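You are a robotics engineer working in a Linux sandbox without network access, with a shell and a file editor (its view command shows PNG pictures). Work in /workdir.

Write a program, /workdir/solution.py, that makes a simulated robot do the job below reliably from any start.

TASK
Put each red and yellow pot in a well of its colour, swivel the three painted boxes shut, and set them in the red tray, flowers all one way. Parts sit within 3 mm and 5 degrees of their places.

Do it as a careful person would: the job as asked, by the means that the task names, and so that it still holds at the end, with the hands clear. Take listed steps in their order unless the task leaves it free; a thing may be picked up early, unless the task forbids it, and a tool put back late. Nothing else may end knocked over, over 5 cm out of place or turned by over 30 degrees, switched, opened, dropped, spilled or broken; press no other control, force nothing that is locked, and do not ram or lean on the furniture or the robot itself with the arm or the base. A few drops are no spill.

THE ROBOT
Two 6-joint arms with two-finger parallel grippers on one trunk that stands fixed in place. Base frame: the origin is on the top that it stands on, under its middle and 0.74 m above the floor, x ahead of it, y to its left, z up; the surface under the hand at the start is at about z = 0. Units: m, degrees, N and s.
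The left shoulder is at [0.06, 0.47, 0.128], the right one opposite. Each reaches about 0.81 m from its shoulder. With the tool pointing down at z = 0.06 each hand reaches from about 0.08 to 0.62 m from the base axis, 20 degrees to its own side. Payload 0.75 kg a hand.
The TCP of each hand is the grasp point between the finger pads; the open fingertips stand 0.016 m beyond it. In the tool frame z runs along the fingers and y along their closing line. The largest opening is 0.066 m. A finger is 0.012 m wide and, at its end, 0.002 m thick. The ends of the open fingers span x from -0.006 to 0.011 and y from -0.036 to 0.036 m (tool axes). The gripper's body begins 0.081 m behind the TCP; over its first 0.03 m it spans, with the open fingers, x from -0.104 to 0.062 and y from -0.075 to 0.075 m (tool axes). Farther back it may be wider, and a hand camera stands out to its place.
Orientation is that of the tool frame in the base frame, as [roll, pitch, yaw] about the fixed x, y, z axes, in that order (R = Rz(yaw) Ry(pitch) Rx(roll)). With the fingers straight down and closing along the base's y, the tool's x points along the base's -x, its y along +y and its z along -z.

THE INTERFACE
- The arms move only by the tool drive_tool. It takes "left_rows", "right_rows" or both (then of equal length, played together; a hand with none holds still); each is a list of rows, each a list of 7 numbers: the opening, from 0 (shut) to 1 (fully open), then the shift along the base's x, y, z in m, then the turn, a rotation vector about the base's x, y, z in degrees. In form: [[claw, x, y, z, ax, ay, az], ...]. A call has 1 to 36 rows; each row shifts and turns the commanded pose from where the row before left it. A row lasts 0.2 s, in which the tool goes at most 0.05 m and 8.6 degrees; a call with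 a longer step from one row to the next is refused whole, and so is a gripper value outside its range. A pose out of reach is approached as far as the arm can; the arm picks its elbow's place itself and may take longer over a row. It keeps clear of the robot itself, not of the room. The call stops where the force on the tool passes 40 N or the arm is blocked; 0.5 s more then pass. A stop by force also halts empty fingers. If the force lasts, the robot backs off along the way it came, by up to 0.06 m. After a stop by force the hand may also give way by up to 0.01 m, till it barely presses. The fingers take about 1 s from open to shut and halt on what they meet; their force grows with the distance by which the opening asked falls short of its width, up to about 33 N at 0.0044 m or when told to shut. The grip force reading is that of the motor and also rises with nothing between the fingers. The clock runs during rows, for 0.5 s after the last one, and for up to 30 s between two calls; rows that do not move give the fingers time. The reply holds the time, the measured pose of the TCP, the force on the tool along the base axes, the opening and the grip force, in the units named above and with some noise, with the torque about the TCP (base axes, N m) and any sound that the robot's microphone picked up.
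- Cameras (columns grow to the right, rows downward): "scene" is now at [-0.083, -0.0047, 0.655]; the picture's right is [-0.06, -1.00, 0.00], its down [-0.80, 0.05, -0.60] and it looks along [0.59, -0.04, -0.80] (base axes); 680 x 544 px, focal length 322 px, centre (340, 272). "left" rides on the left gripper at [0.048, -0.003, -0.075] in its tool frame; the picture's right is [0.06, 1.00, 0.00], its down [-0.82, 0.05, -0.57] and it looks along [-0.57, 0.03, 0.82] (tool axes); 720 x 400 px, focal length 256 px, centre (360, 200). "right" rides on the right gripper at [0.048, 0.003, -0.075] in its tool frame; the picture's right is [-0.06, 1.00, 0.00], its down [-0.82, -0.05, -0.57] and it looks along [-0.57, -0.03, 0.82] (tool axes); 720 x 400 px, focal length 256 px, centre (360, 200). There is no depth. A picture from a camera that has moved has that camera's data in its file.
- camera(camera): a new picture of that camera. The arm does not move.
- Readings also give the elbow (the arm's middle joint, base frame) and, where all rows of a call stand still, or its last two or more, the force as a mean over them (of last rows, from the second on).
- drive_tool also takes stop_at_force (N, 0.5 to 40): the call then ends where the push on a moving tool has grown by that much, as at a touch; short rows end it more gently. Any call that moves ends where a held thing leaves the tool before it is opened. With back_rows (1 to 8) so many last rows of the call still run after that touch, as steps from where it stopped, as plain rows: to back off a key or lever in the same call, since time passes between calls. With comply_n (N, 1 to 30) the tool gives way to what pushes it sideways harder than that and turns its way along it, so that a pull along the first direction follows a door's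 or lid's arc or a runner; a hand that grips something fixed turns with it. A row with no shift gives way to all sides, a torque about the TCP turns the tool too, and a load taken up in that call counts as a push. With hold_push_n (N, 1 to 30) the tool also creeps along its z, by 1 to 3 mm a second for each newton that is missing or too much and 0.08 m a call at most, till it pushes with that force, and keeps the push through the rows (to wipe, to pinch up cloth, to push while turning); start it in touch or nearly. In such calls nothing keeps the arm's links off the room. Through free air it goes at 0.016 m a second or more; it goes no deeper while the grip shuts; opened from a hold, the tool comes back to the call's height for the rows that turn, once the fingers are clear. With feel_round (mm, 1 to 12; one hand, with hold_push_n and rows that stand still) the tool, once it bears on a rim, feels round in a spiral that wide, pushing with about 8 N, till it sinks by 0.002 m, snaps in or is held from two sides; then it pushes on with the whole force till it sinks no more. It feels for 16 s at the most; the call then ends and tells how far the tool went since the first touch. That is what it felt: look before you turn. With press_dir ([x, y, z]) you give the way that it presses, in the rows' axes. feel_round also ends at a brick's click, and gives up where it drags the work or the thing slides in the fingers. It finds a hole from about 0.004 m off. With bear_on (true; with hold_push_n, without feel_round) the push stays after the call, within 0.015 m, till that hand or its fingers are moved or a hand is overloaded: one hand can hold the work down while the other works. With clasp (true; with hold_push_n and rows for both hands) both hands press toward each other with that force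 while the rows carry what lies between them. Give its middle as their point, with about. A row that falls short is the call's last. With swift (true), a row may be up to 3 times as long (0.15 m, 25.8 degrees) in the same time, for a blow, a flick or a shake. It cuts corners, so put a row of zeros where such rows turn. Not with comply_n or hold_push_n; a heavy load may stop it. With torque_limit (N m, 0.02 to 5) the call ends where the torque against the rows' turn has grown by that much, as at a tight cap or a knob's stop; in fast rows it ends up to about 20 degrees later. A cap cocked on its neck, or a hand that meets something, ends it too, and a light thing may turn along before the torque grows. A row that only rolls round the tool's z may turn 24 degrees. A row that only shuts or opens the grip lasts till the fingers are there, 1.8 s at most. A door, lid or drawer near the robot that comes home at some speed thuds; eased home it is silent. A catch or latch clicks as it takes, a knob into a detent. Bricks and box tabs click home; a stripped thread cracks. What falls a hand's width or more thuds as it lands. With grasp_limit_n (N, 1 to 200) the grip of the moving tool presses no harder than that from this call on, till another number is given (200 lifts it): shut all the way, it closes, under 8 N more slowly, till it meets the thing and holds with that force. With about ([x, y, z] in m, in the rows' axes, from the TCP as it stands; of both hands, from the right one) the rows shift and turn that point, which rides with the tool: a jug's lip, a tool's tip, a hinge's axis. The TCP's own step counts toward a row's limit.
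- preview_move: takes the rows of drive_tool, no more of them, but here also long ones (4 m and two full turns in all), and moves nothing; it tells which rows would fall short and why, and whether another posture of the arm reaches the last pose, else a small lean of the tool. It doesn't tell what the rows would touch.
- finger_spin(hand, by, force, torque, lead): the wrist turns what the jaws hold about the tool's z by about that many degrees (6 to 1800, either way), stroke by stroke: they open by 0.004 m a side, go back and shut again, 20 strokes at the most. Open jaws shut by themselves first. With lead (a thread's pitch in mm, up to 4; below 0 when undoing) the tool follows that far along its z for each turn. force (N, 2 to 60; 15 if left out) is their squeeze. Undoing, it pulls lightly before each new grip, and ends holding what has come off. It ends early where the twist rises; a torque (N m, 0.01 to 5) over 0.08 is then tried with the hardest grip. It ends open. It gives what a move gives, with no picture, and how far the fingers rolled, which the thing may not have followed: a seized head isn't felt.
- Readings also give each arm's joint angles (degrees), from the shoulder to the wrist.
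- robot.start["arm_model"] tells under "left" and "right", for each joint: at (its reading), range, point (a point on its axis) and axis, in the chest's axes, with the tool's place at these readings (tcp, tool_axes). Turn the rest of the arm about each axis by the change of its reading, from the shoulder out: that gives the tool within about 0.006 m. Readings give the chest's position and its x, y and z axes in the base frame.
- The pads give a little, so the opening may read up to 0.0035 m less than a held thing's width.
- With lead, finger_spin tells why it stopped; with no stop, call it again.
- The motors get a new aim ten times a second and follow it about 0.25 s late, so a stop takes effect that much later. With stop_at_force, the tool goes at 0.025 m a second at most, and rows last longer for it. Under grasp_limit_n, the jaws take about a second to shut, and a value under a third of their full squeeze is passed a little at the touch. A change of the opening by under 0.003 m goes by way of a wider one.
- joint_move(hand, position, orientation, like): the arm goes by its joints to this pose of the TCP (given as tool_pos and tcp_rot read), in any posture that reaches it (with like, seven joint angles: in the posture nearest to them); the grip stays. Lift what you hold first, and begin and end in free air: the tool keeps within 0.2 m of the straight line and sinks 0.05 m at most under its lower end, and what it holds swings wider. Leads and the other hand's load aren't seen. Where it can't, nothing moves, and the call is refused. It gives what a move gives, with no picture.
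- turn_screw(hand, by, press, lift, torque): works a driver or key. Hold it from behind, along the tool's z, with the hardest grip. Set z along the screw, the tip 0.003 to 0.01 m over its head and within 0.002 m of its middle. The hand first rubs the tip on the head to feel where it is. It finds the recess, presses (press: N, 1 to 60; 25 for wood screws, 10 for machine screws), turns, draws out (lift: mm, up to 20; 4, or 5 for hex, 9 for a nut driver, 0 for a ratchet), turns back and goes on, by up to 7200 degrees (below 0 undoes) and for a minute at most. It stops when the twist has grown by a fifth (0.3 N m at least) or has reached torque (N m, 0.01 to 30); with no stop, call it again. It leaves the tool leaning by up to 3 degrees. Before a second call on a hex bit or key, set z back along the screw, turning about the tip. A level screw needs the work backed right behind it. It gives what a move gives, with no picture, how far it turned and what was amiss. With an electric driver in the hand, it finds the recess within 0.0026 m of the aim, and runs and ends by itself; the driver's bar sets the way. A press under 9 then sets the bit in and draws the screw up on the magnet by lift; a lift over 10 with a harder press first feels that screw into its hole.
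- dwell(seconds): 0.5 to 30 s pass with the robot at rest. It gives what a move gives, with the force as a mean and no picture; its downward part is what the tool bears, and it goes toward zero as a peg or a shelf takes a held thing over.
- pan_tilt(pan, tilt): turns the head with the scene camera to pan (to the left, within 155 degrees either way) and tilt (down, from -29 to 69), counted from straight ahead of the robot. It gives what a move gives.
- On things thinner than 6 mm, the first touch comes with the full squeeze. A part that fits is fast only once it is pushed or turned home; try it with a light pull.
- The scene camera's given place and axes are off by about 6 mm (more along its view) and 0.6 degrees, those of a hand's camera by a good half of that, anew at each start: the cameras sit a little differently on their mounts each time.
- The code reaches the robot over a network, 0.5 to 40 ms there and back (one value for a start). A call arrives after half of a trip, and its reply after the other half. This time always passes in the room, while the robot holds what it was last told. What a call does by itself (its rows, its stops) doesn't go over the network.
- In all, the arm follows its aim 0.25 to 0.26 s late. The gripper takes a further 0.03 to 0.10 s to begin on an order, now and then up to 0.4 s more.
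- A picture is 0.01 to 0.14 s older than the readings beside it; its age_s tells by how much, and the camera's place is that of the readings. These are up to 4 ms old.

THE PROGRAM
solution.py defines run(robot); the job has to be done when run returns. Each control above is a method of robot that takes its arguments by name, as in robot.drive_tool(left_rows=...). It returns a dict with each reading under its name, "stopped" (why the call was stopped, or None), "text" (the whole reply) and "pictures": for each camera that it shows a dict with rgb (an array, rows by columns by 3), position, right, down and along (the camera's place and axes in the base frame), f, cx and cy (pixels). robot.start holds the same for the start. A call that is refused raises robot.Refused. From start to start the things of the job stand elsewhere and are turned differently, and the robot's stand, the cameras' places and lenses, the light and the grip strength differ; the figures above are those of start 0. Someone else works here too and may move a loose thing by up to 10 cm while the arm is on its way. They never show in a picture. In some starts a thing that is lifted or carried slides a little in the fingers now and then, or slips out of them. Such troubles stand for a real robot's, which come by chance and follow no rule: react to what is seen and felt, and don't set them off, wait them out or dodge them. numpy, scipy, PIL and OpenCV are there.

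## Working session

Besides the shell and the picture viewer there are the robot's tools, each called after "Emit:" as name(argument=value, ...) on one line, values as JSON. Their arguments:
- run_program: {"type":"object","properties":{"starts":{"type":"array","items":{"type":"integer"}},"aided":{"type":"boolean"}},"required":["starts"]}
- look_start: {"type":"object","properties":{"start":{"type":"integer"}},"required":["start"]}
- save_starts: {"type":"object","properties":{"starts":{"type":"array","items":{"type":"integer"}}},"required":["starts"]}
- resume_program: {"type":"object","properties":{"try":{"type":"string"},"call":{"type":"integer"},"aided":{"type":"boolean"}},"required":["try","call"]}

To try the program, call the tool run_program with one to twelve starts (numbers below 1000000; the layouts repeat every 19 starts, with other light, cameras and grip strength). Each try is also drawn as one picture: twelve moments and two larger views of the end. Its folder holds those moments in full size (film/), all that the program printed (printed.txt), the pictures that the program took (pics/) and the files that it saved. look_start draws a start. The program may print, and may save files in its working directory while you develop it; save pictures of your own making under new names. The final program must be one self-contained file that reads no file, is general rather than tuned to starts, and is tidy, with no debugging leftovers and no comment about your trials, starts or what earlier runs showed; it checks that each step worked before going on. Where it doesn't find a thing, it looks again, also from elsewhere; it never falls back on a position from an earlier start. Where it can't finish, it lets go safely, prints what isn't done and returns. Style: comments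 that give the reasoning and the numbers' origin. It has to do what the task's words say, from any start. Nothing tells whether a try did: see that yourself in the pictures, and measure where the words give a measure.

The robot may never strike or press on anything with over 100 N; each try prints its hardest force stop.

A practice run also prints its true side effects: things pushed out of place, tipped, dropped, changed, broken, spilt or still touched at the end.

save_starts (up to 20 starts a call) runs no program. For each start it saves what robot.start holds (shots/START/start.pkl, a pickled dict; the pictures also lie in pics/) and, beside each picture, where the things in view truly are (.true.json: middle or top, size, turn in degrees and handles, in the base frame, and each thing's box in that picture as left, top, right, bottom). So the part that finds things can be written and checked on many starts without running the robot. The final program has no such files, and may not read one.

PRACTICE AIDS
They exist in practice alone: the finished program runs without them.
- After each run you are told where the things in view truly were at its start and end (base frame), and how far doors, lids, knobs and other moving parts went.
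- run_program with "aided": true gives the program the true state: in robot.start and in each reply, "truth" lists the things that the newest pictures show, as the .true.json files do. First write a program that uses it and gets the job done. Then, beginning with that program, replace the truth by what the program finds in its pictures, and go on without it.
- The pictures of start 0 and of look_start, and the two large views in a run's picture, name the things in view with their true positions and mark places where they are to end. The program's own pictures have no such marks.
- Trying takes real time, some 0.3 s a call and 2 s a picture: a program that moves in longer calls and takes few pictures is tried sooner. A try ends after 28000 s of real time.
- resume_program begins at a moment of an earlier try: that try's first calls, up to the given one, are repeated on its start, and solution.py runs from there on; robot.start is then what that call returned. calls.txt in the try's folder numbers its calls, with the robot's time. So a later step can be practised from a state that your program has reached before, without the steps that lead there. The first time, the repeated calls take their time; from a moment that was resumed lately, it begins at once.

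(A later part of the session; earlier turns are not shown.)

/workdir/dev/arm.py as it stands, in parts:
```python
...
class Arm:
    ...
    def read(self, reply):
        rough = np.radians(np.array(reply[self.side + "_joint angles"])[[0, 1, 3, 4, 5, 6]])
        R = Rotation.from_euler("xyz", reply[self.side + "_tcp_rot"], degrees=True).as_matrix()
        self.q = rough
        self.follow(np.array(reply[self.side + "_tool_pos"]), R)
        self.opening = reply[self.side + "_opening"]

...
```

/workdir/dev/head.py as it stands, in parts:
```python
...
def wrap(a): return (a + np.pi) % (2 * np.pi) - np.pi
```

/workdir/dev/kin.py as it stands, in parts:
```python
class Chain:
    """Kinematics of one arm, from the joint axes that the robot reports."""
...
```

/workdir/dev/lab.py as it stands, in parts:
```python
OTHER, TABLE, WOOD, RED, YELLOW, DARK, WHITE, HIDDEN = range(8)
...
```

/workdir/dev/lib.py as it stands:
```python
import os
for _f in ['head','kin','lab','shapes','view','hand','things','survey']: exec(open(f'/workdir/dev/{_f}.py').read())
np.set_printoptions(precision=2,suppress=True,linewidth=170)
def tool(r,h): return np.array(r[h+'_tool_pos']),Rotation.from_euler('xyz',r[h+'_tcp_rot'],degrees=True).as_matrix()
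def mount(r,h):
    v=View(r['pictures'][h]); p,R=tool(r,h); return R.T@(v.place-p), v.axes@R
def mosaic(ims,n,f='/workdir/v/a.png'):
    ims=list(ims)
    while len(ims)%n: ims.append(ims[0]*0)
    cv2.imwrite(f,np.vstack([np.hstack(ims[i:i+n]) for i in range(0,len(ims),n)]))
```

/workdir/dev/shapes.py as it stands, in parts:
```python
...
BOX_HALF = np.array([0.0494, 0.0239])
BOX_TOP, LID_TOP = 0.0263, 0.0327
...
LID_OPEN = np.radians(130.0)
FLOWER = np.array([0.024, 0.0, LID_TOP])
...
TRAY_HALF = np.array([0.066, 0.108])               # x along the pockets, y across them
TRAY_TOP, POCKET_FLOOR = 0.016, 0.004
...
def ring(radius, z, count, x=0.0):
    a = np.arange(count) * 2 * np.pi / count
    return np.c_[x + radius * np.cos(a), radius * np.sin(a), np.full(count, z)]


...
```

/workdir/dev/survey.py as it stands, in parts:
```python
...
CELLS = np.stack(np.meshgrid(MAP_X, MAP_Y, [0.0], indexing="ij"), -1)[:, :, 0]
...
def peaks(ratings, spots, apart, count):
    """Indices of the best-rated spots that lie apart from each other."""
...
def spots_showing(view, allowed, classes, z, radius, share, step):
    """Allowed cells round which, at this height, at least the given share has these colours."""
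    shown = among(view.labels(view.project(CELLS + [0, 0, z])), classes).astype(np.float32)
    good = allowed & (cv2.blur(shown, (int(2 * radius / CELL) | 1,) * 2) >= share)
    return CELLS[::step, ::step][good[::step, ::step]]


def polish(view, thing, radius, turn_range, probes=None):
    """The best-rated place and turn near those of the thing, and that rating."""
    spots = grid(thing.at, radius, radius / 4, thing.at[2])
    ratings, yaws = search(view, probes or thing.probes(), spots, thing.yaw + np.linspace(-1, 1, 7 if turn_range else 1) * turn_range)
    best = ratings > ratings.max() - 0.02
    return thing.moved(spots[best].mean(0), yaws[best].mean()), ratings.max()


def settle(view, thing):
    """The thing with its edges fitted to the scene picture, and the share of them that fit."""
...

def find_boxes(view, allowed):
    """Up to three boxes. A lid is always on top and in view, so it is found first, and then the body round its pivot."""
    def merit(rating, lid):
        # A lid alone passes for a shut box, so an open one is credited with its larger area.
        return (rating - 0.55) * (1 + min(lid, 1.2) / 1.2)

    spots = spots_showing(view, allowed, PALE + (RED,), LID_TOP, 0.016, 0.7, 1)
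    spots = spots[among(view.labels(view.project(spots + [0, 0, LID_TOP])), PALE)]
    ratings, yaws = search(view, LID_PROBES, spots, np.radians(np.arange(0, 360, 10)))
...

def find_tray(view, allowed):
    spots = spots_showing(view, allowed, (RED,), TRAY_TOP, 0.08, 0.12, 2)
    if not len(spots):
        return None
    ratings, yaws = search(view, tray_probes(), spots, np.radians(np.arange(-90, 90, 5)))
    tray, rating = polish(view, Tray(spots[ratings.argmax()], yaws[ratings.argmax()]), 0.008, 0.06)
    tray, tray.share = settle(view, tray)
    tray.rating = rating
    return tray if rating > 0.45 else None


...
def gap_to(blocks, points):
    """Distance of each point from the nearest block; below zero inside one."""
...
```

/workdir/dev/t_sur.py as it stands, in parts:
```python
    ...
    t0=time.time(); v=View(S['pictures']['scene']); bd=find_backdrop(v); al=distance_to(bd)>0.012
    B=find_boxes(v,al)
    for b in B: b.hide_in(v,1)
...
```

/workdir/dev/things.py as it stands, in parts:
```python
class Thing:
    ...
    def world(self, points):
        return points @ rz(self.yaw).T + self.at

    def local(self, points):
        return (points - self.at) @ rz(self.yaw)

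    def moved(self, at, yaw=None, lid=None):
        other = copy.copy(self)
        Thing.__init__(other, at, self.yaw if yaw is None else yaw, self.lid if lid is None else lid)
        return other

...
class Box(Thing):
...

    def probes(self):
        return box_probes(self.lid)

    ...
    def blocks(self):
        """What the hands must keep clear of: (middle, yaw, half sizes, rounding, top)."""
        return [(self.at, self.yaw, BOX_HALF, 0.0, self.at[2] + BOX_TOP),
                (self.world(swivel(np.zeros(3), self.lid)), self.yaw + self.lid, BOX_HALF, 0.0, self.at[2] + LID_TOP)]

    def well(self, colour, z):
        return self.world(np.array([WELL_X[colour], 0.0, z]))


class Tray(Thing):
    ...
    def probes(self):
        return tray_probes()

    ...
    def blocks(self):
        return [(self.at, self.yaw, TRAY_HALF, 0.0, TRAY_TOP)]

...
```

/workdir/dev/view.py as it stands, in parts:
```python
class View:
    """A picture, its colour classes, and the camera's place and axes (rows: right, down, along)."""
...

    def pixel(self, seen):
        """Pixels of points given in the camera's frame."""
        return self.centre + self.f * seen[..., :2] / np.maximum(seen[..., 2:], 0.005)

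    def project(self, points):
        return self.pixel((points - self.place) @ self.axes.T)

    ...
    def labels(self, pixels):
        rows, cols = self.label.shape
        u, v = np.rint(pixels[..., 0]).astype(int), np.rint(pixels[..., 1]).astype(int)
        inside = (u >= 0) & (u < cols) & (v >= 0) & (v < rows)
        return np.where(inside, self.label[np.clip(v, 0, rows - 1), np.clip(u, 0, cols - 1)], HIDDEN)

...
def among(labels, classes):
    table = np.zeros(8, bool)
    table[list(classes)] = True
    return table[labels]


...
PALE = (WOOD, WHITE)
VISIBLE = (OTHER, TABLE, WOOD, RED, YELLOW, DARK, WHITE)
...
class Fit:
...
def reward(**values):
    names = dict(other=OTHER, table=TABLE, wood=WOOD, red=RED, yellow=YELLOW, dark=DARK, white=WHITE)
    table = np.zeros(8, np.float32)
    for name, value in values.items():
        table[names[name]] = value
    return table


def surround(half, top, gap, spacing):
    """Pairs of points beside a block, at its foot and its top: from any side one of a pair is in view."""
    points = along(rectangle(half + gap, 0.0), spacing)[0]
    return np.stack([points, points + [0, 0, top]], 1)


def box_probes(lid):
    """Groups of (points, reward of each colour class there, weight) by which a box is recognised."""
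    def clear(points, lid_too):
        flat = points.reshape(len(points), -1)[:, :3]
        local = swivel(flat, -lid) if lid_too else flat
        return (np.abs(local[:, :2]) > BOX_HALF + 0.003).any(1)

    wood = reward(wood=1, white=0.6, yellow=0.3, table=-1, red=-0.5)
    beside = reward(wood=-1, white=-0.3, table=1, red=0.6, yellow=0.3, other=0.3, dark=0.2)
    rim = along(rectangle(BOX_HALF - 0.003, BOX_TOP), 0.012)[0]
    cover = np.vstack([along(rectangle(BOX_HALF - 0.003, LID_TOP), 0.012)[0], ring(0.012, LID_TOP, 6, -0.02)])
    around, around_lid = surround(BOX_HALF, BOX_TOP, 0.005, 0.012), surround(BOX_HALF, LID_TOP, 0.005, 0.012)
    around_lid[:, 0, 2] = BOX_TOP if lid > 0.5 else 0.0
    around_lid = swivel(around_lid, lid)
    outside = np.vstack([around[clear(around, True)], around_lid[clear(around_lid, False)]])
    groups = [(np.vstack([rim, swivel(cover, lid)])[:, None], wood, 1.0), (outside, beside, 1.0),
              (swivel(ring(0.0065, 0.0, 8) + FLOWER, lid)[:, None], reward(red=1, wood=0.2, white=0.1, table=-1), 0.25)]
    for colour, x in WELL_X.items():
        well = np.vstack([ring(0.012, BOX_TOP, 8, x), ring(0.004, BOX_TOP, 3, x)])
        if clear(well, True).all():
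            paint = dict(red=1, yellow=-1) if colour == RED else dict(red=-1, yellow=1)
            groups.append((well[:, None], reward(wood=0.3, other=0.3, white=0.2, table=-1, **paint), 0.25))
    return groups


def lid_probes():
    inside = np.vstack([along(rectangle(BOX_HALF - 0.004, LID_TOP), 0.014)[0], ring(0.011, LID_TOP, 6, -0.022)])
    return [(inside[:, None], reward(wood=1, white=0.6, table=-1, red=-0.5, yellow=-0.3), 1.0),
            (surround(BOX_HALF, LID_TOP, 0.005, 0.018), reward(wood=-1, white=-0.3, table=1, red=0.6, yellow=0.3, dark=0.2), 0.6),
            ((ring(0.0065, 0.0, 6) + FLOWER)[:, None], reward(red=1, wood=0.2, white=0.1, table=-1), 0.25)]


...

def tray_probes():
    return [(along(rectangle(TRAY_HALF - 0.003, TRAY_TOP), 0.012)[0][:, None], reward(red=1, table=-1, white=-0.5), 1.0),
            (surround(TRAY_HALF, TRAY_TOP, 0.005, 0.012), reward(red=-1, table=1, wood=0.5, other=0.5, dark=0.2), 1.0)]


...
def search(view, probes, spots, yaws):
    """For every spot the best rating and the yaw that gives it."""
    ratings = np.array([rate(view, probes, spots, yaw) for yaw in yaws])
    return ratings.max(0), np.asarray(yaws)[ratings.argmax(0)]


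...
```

View /workdir/v/a.png

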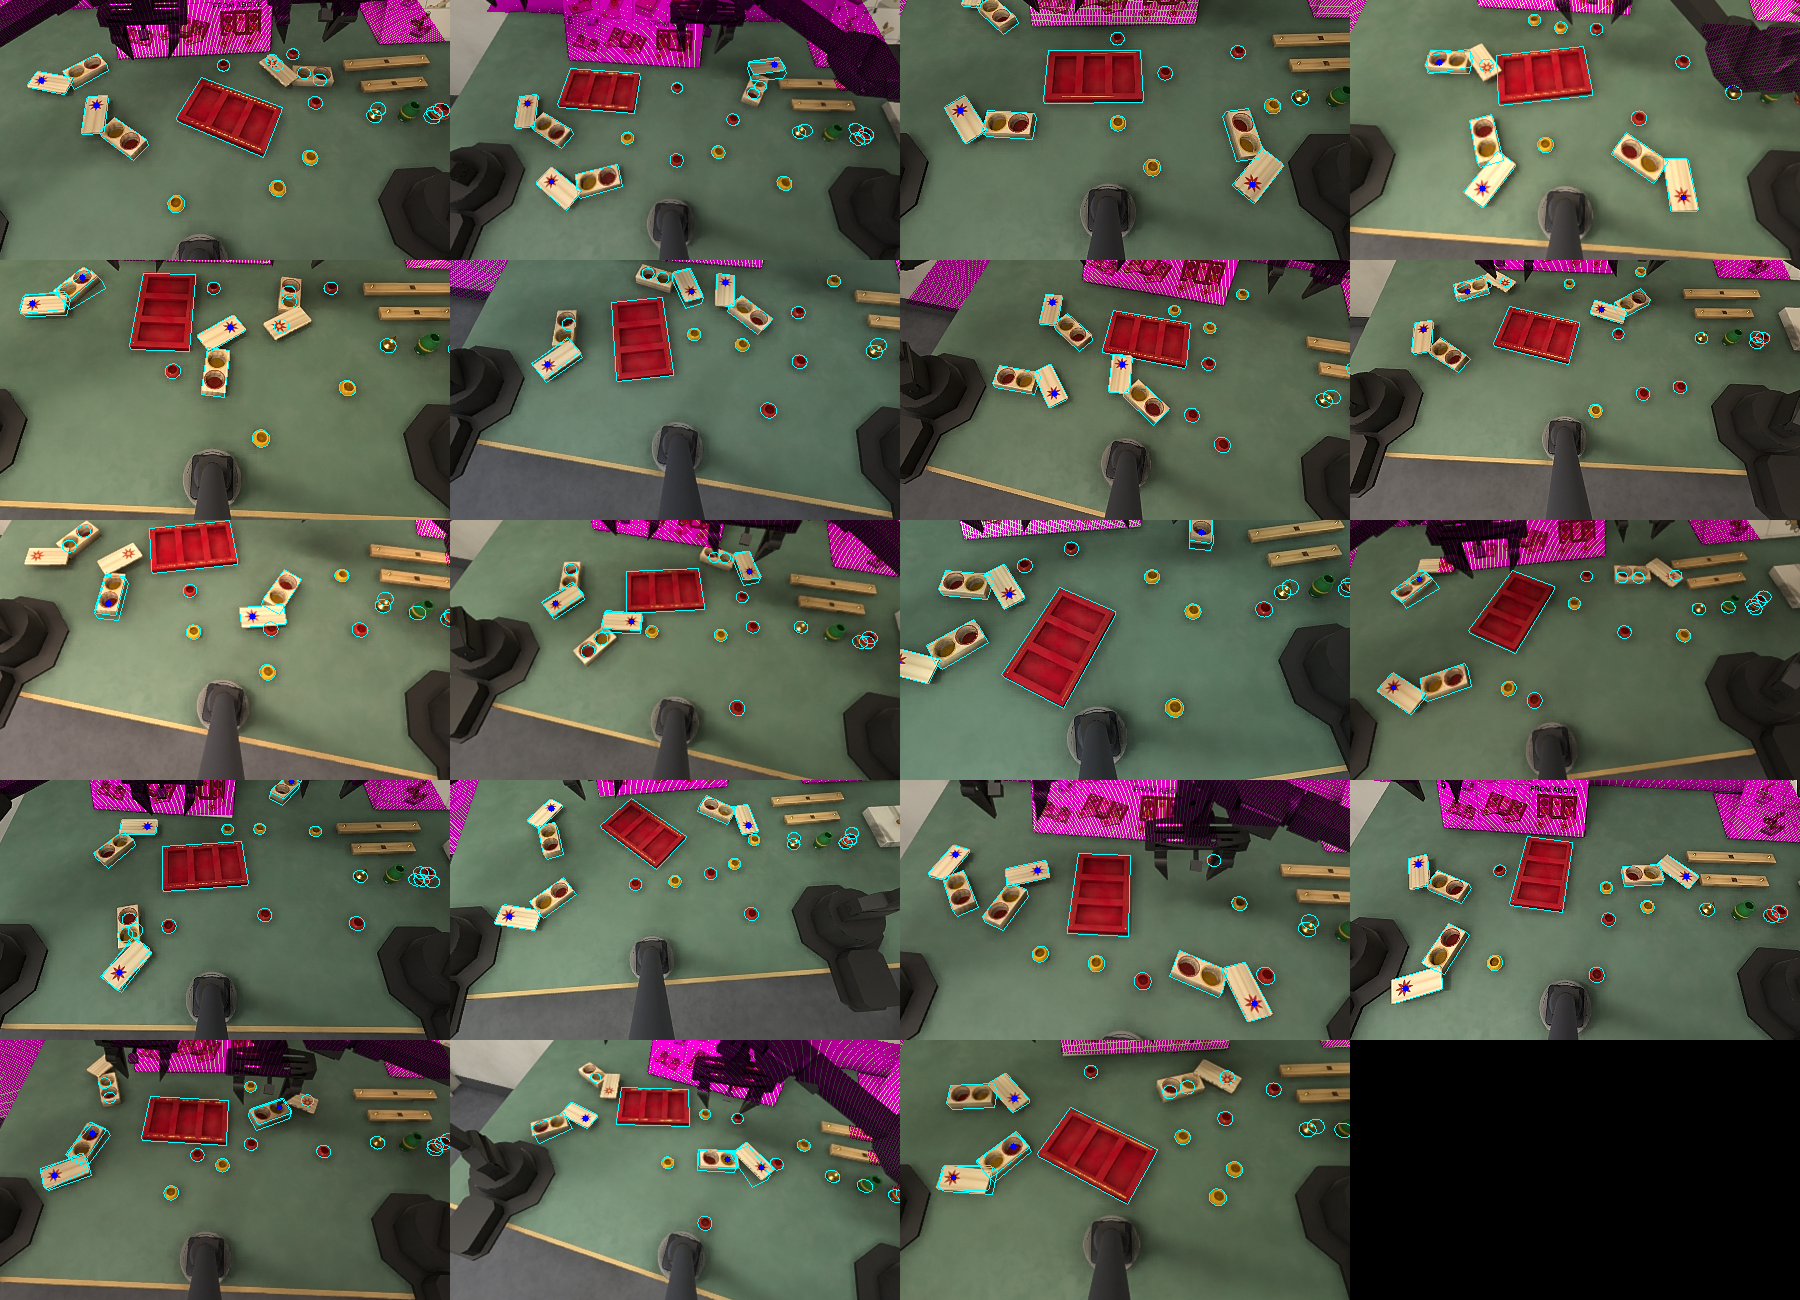

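```bash
cd /workdir/dev; python3 - <<'EOF'
s=open('survey.py').read()
a=s.index('def find_boxes'); b=s.index('def find_tray')
s=s[:a]+'''def find_boxes(view, allowed, lids):
    """Up to three boxes, with their lids near one of these angles."""
    near_wood = among(view.labels(view.project(CELLS + [0, 0, BOX_TOP])), PALE).astype(np.float32)
    allowed = allowed & (cv2.blur(near_wood, (15, 15)) > 0.12)
    spots = spots_showing(view, allowed, set(VISIBLE) - {TABLE}, BOX_TOP, 0.014, 0.75, 2)
    found = []
    for lid in lids if len(spots) else []:
        ratings, yaws = search(view, box_probes(lid), spots, np.radians(np.arange(0, 360, 7.5)))
        for k in peaks(ratings, spots, 0.03, 7):
            box, _ = polish(view, Box(spots[k], yaws[k], lid), 0.006, 0.1)
            box, rating = polish(view, box, 0.003, 0.04)
            if rating > 0.62:
                box, box.share = settle(view, box)
                box.rating = rating
                # A lid alone passes for a shut box, so an open one is credited with its larger area.
                if box.share > 0.42:
                    found.append(((rating - 0.5) * box.share * (1 + np.clip(box.lid, 0, 1.2)), box))
    boxes = []
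    for _, box in sorted(found, key=lambda pair: -pair[0]):
        middles = np.array([block[0] for block in box.blocks()])
        if len(boxes) < 3 and all(gap_to(other.blocks(), middles).min() > 0.012 for other in boxes):
            boxes.append(box)
    return boxes


'''+s[b:]
s=s.replace("def polish(view, thing, radius, turn_range, probes=None):","def polish(view, thing, radius, turn_range):").replace("search(view, probes or thing.probes(), spots, thing.yaw","search(view, thing.probes(), spots, thing.yaw")
open('survey.py','w').write(s)
s=open('view.py').read()
a=s.index('def lid_probes'); b=s.index('def tray_probes')
s=s[:a]+s[b:]
open('view.py','w').write(s)
s=open('t_sur.py').read()
s=s.replace("find_boxes(v,al)","find_boxes(v,al,[LID_OPEN,0.0])")
open('t_sur.py','w').write(s)
EOF
python3 t_sur.py
```

```text
0 2.2s b:9/-0d/l131[0.93 0.75] b:8/0d/l128[0.84 0.68] b:11/2d/l128[0.79 0.66]
1 3.2s b:17/0d/l131[0.90 0.70] b:15/0d/l129[0.93 0.64] b:15/0d/l130[0.70 0.63]
2 1.6s b:4/-2d/l131[0.97 0.70] b:9/-1d/l130[0.94 0.64] b:11/-0d/l130[0.89 0.60]
3 2.5s b:4/1d/l128[0.95 0.70] b:1/2d/l127[0.91 0.67] b:5/-1d/l130[0.84 0.60]
4 3.4s b:10/-0d/l132[0.91 0.79] b:18/-2d/l131[0.77 0.68] b:12/-0d/l129[0.74 0.71]
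5 2.3s b:4/0d/l130[0.87 0.60] b:9/1d/l130[0.70 0.68] b:FALSE(0.42,-0.08)[0.85 0.68]
6 1.9s b:2/-1d/l130[0.93 0.74] b:4/-0d/l129[0.92 0.69] b:4/-0d/l132[0.88 0.70]
7 3.2s b:6/-0d/l132[0.91 0.75] b:1/-0d/l131[0.78 0.58] b:12/5d/l128[0.72 0.61]
8 2.9s b:4/-0d/l130[0.86 0.70] b:5/-0d/l131[0.86 0.67] b:5/-1d/l129[0.82 0.63]
9 2.4s b:3/-1d/l131[0.83 0.67] b:3/-0d/l130[0.77 0.57] b:FALSE(0.47,-0.13)[0.83 0.60]
10 1.6s b:5/-0d/l130[0.93 0.78] b:5/1d/l129[0.90 0.73] b:6/0d/l131[0.73 0.58]
11 1.9s b:12/-0d/l130[0.93 0.63] b:19/-1d/l132[0.75 0.57]
12 2.2s b:1/1d/l129[0.93 0.66] b:2/1d/l131[0.84 0.70] b:19/1d/l-0[0.76 0.50]
13 1.9s b:9/1d/l129[0.92 0.71] b:18/-1d/l131[0.88 0.63] b:10/1d/l129[0.87 0.61]
14 3.0s b:1/0d/l130[0.94 0.74] b:3/1d/l130[0.91 0.72] b:4/1d/l130[0.87 0.67]
15 2.3s b:6/-1d/l130[0.93 0.82] b:7/0d/l131[0.92 0.77] b:1/2d/l131[0.74 0.65]
16 1.9s b:17/-1d/l129[0.86 0.59] b:13/0d/l2[0.87 0.71] b:16/3d/l127[0.68 0.50]
17 2.1s b:17/1d/l131[0.86 0.67] b:15/-1d/l132[0.80 0.63] b:15/-0d/l130[0.62 0.62]
18 1.8s b:3/2d/l129[0.94 0.65] b:4/1d/l129[0.83 0.62] b:4/0d/l131[0.78 0.63]
```

```bash
cd /workdir/dev; cat > t_lab.py <<'EOF'
exec(open('lib.py').read())
PAL=np.array([(255,0,255),(0,120,0),(120,190,230),(0,0,255),(0,255,255),(30,30,30),(255,255,255),(255,100,0)],'u1')
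def crop(v,c,Z=5,h=36,w=44):
    u=np.rint(v.project(np.array(c))).astype(int); sl=np.s_[u[1]-h:u[1]+h,u[0]-w:u[0]+w]
    return np.vstack([cv2.resize(a,None,fx=Z,fy=Z,interpolation=cv2.INTER_NEAREST) for a in (v.rgb.astype('u1')[...,::-1][sl],PAL[v.label][sl])])
if __name__=='__main__':
    ims=[]
    for s,c in((5,(.44,-.14,.02)),(9,(.47,-.08,.02)),(4,(.38,-.18,.02)),(17,(.45,.35,.02)),(1,(.42,-.25,.02)),(11,(.42,-.26,.02)),(10,(.54,-.35,.02)),(16,(.23,.33,.02))):
        ims.append(crop(View(pickle.load(open(f'../shots/{s}/start.pkl','rb'))['pictures']['scene']),c))
    mosaic(ims,4)
EOF
python3 t_lab.py
```

```text
(no output)
```

View /workdir/v/a.png

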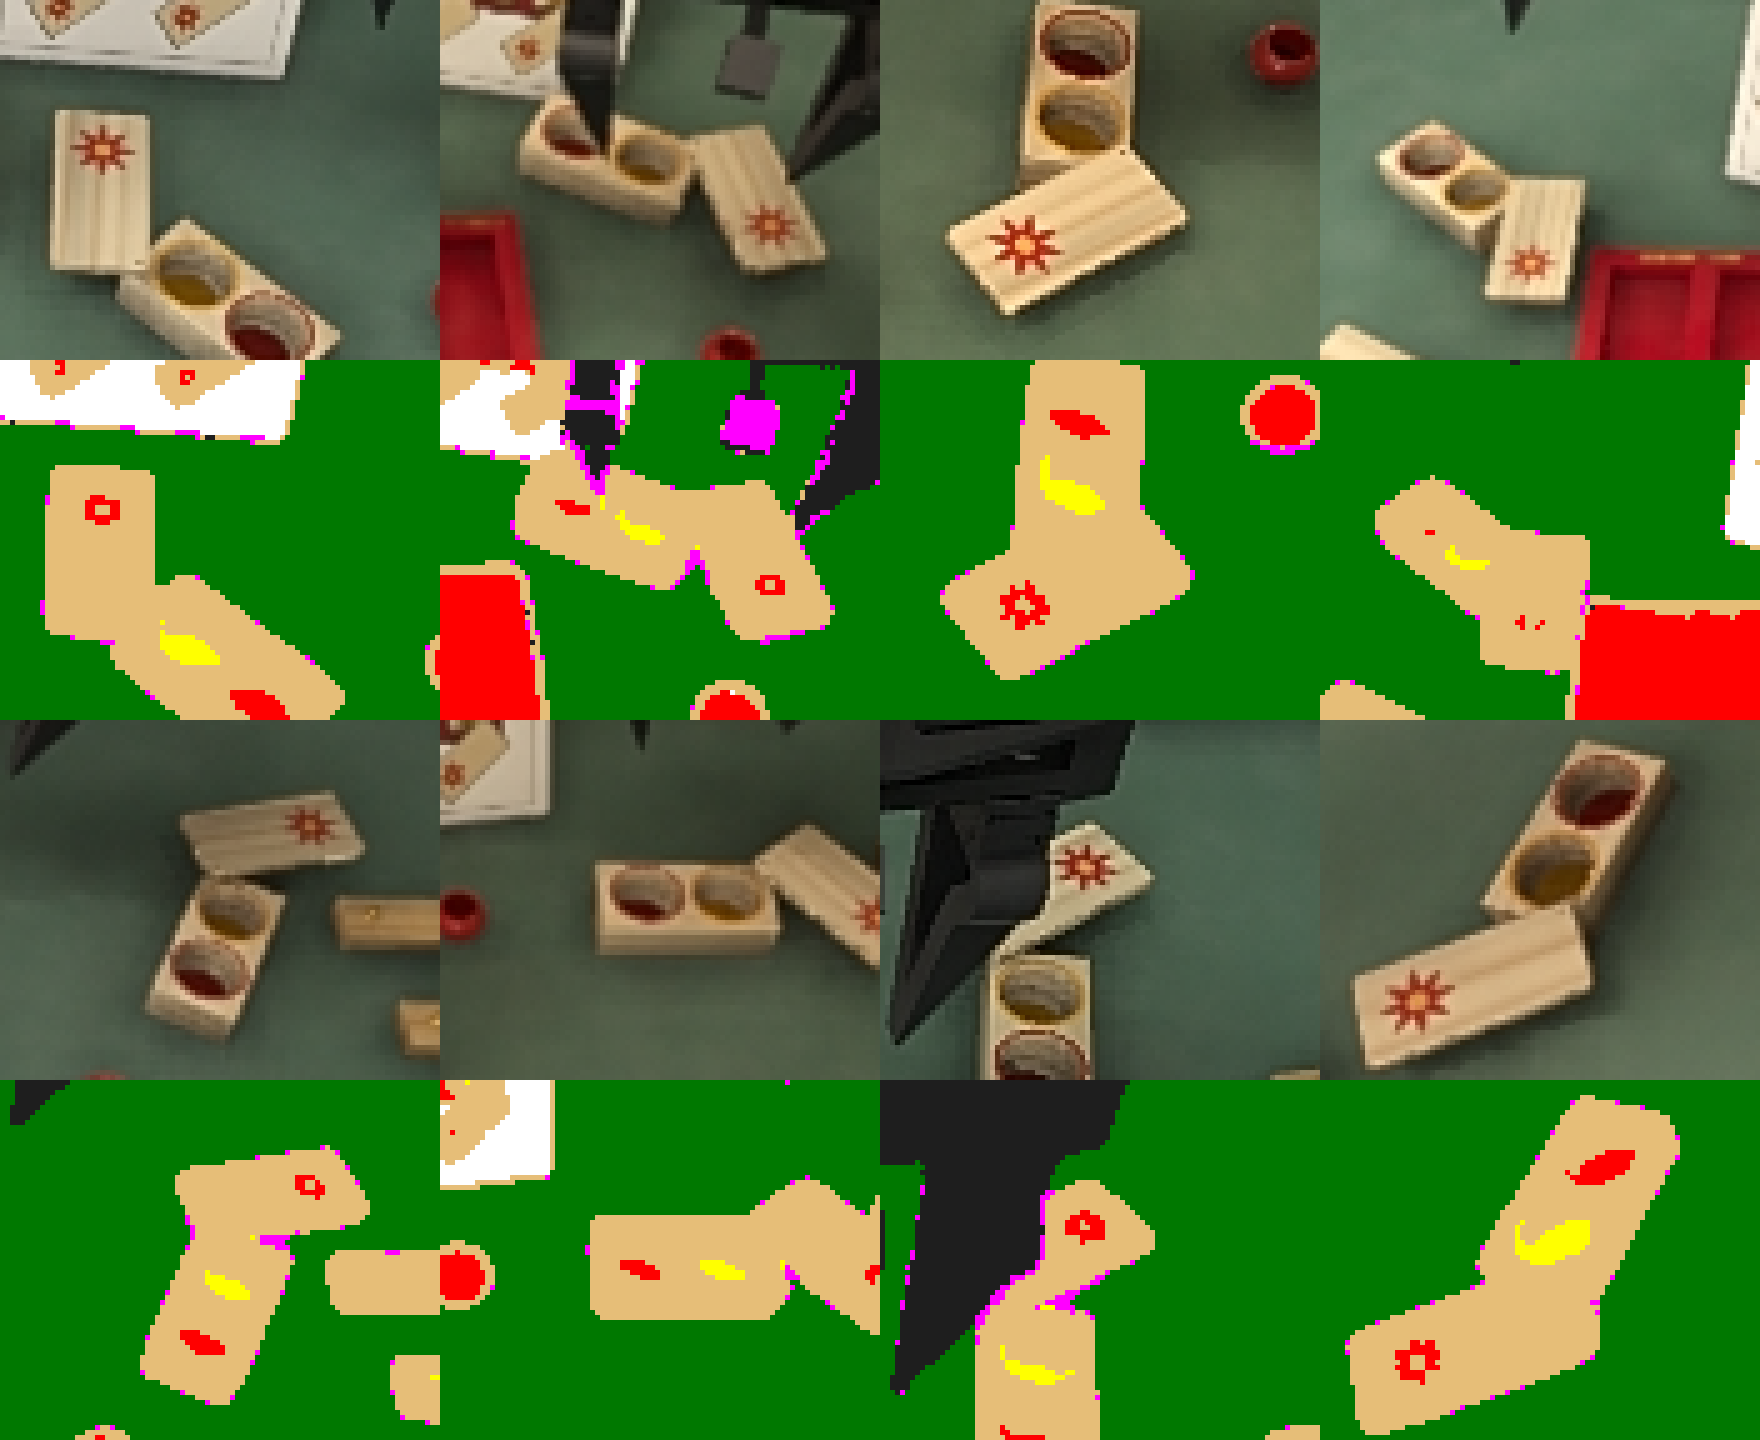

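```bash
cd /workdir/dev; python3 - <<'EOF'
s=open('view.py').read()
s=s.replace("def box_probes(lid):","def box_probes(lid, gap):").replace("surround(BOX_HALF, BOX_TOP, 0.005, 0.012), surround(BOX_HALF, LID_TOP, 0.005, 0.012)","surround(BOX_HALF, BOX_TOP, gap, 0.014), surround(BOX_HALF, LID_TOP, gap, 0.014)")
s=s.replace("(np.abs(local[:, :2]) > BOX_HALF + 0.003).any(1)","(np.abs(local[:, :2]) > BOX_HALF + 0.6 * gap).any(1)")
s=s.replace("def tray_probes():","def tray_probes(gap):").replace("surround(TRAY_HALF, TRAY_TOP, 0.005, 0.012)","surround(TRAY_HALF, TRAY_TOP, gap, 0.012)")
s=s.replace("        if clear(well, True).all():","        if lid > 1.9 or (lid > 0.9 and colour == RED):")
s=s.replace("reward(wood=0.3, other=0.3, white=0.2, table=-1, **paint)","reward(wood=0.5, other=0.3, white=0.3, table=-1, **paint)")
s=s.replace('''    def pixel(self, seen):''','''    def fringe(self):
        """How far from a thing's edge the colours are pure again: about two pixels, and the search's own coarseness."""
        return 0.0035 + 2.4 * self.place[2] / self.f

    def redness(self, points):
        at = self.project(points).astype(np.float32)[None]
        colour = cv2.remap(self.rgb, at[..., 0], at[..., 1], cv2.INTER_LINEAR)[0] + 6.0
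        seen = self.labels(at[0]) != HIDDEN
        return np.log(colour[seen, 0] / colour[seen, 1]).mean() if seen.mean() > 0.5 else np.nan

    def pixel(self, seen):''')
open('view.py','w').write(s)
s=open('things.py').read()
s=s.replace("def probes(self):","def probes(self, gap):").replace("box_probes(self.lid)","box_probes(self.lid, gap)").replace("tray_probes()","tray_probes(gap)")
s=s.replace('''    def well(self''','''    def facing(self, view):
        """A shut box has the same outline both ways round; the flower tells which is right."""
        petals = ring(0.008, 0.0, 16) + FLOWER
        if self.lid < 0.15 and view.redness(self.world(petals * [-1, 1, 1])) > view.redness(self.world(petals)) + 0.05:
            return self.moved(self.at, wrap(self.yaw + np.pi))
        return self

    def well(self''')
open('things.py','w').write(s)
s=open('survey.py').read()
s=s.replace("thing.probes()","thing.probes(view.fringe())").replace("box_probes(lid)","box_probes(lid, view.fringe())").replace("tray_probes()","tray_probes(view.fringe())")
s=s.replace("box, box.share = settle(view, box)","box, box.share = settle(view, box.facing(view))")
open('survey.py','w').write(s)
EOF
python3 t_sur.py
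```

```text
0 1.7s b:9/-0d/l131[0.97 0.74] b:8/0d/l128[0.90 0.66] b:11/2d/l128[0.89 0.66]
1 2.1s b:16/0d/l131[0.96 0.70] b:15/0d/l130[1.00 0.63] b:15/0d/l130[0.93 0.63]
2 1.3s b:4/-2d/l131[0.98 0.67] b:9/-1d/l130[0.97 0.67] b:11/-0d/l130[0.93 0.60]
3 1.8s b:5/1d/l128[0.98 0.70] b:1/2d/l127[0.93 0.67] b:5/-1d/l130[0.89 0.58]
4 2.5s b:10/-0d/l132[0.96 0.78] b:12/-0d/l129[0.89 0.71] b:18/-2d/l131[0.89 0.70]
5 1.6s b:9/1d/l130[0.94 0.69] b:12/0d/l130[0.94 0.67] b:5/-0d/l130[0.93 0.60]
6 1.6s b:2/-1d/l130[0.96 0.75] b:4/-0d/l132[0.96 0.70] b:4/-0d/l129[0.96 0.70]
7 2.3s b:7/-0d/l132[0.96 0.75] b:7/2d/l129[0.90 0.61] b:2/-1d/l131[0.90 0.58]
8 1.8s b:5/-0d/l132[0.92 0.68] b:4/-0d/l130[0.89 0.69] b:5/-1d/l129[0.88 0.63]
9 1.9s b:3/-1d/l131[0.95 0.67] b:3/-2d/l132[0.89 0.56] b:4/1d/l129[0.84 0.54]
10 1.4s b:5/-0d/l130[0.96 0.79] b:5/1d/l129[0.93 0.73] b:7/0d/l131[0.77 0.59]
11 1.5s b:12/-0d/l130[0.98 0.63] b:19/-1d/l132[0.87 0.56] b:15/1d/l129[0.86 0.56]
12 2.0s b:3/1d/l130[0.96 0.71] b:1/1d/l129[0.96 0.68] b:8/2d/l-1[0.86 0.65]
13 1.6s b:9/0d/l129[0.94 0.71] b:18/-1d/l131[0.92 0.64] b:10/1d/l129[0.94 0.59]
14 2.4s b:1/1d/l129[0.97 0.73] b:3/1d/l130[0.94 0.73] b:4/1d/l130[0.94 0.67]
15 2.1s b:6/-1d/l130[0.94 0.82] b:7/0d/l132[0.96 0.77] b:5/0d/l131[0.92 0.63]
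16 1.7s b:16/-1d/l129[0.93 0.59] b:17/1d/l128[0.85 0.50] b:12/-0d/l3[0.92 0.67]
17 1.8s b:17/1d/l131[0.94 0.68] b:15/-0d/l132[0.96 0.62] b:14/0d/l130[0.81 0.61]
18 1.5s b:3/1d/l129[0.95 0.65] b:4/1d/l128[0.94 0.63] b:4/1d/l131[0.95 0.61]
```

```bash
cd /workdir/dev; python3 - <<'EOF'
exec(open('lib.py').read())
S=pickle.load(open('../shots/9/start.pkl','rb'))
for h in('left','right'):
    C=Chain(S['arm_model'][h],np.array(S['chest position'])); print(np.degrees(C.range).T, C.shoulder)
import glob
for s in range(0,19,3):
    S=pickle.load(open(f'../shots/{s}/start.pkl','rb')); print(S['chest position'],S['head pan, tilt'],S['pictures']['scene']['position'],S['left_tool_pos'],S['right_tool_pos'],S['arm_model']['left']['point'][1])
EOF
grep -n "holds\|leaves" -r ../runs/00[35]*/printed.txt | head -3; ls ../runs/006_start9/pics | head
```

```text
[[-175. -104.    2. -175. -105. -175.]
 [ 175.   70.  178.  175.  126.  175.]] [0.06 0.47 0.13]
[[-175. -104.    2. -175. -105. -175.]
 [ 175.   70.  178.  175.  126.  175.]] [ 0.06 -0.47  0.13]
[0.0001, -0.0, 0.128] [-3.5, 53.4] [-0.08 -0.    0.66] [0.3447, 0.0739, 0.209] [0.2941, -0.1963, 0.2921] [0.06, 0.47, 0.0]
[0.0001, -0.0001, 0.1279] [3.9, 60.2] [-0.09  0.    0.65] [0.3174, 0.2737, 0.3059] [0.2873, -0.0198, 0.2569] [0.06, 0.47, 0.0]
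[-0.0001, -0.0001, 0.1281] [12.6, 60.2] [-0.09  0.02  0.65] [0.3301, 0.1247, 0.2486] [0.3785, -0.2494, 0.2095] [0.06, 0.47, 0.0]
[0.0001, -0.0001, 0.128] [11.8, 60.1] [-0.09  0.01  0.65] [0.3135, 0.1633, 0.2426] [0.2816, -0.0604, 0.2658] [0.06, 0.47, 0.0]
[0.0002, -0.0, 0.1279] [0.4, 58.2] [-0.09  0.    0.65] [0.34, 0.0928, 0.2078] [0.2969, -0.1922, 0.3017] [0.06, 0.47, 0.0]
[0.0002, -0.0, 0.128] [4.8, 56.7] [-0.09  0.01  0.65] [0.3219, 0.2683, 0.2716] [0.3959, -0.4687, 0.2653] [0.06, 0.47, 0.0]
[-0.0, -0.0001, 0.1281] [0.9, 62.2] [-0.09  0.    0.64] [0.3363, 0.1055, 0.2093] [0.3326, -0.1142, 0.2094] [0.06, 0.47, 0.0]
000_left.json
000_left.png
000_right.json
000_right.png
000_scene.json
000_scene.png
005_scene.json
005_scene.png
241_left.json
241_left.png
```

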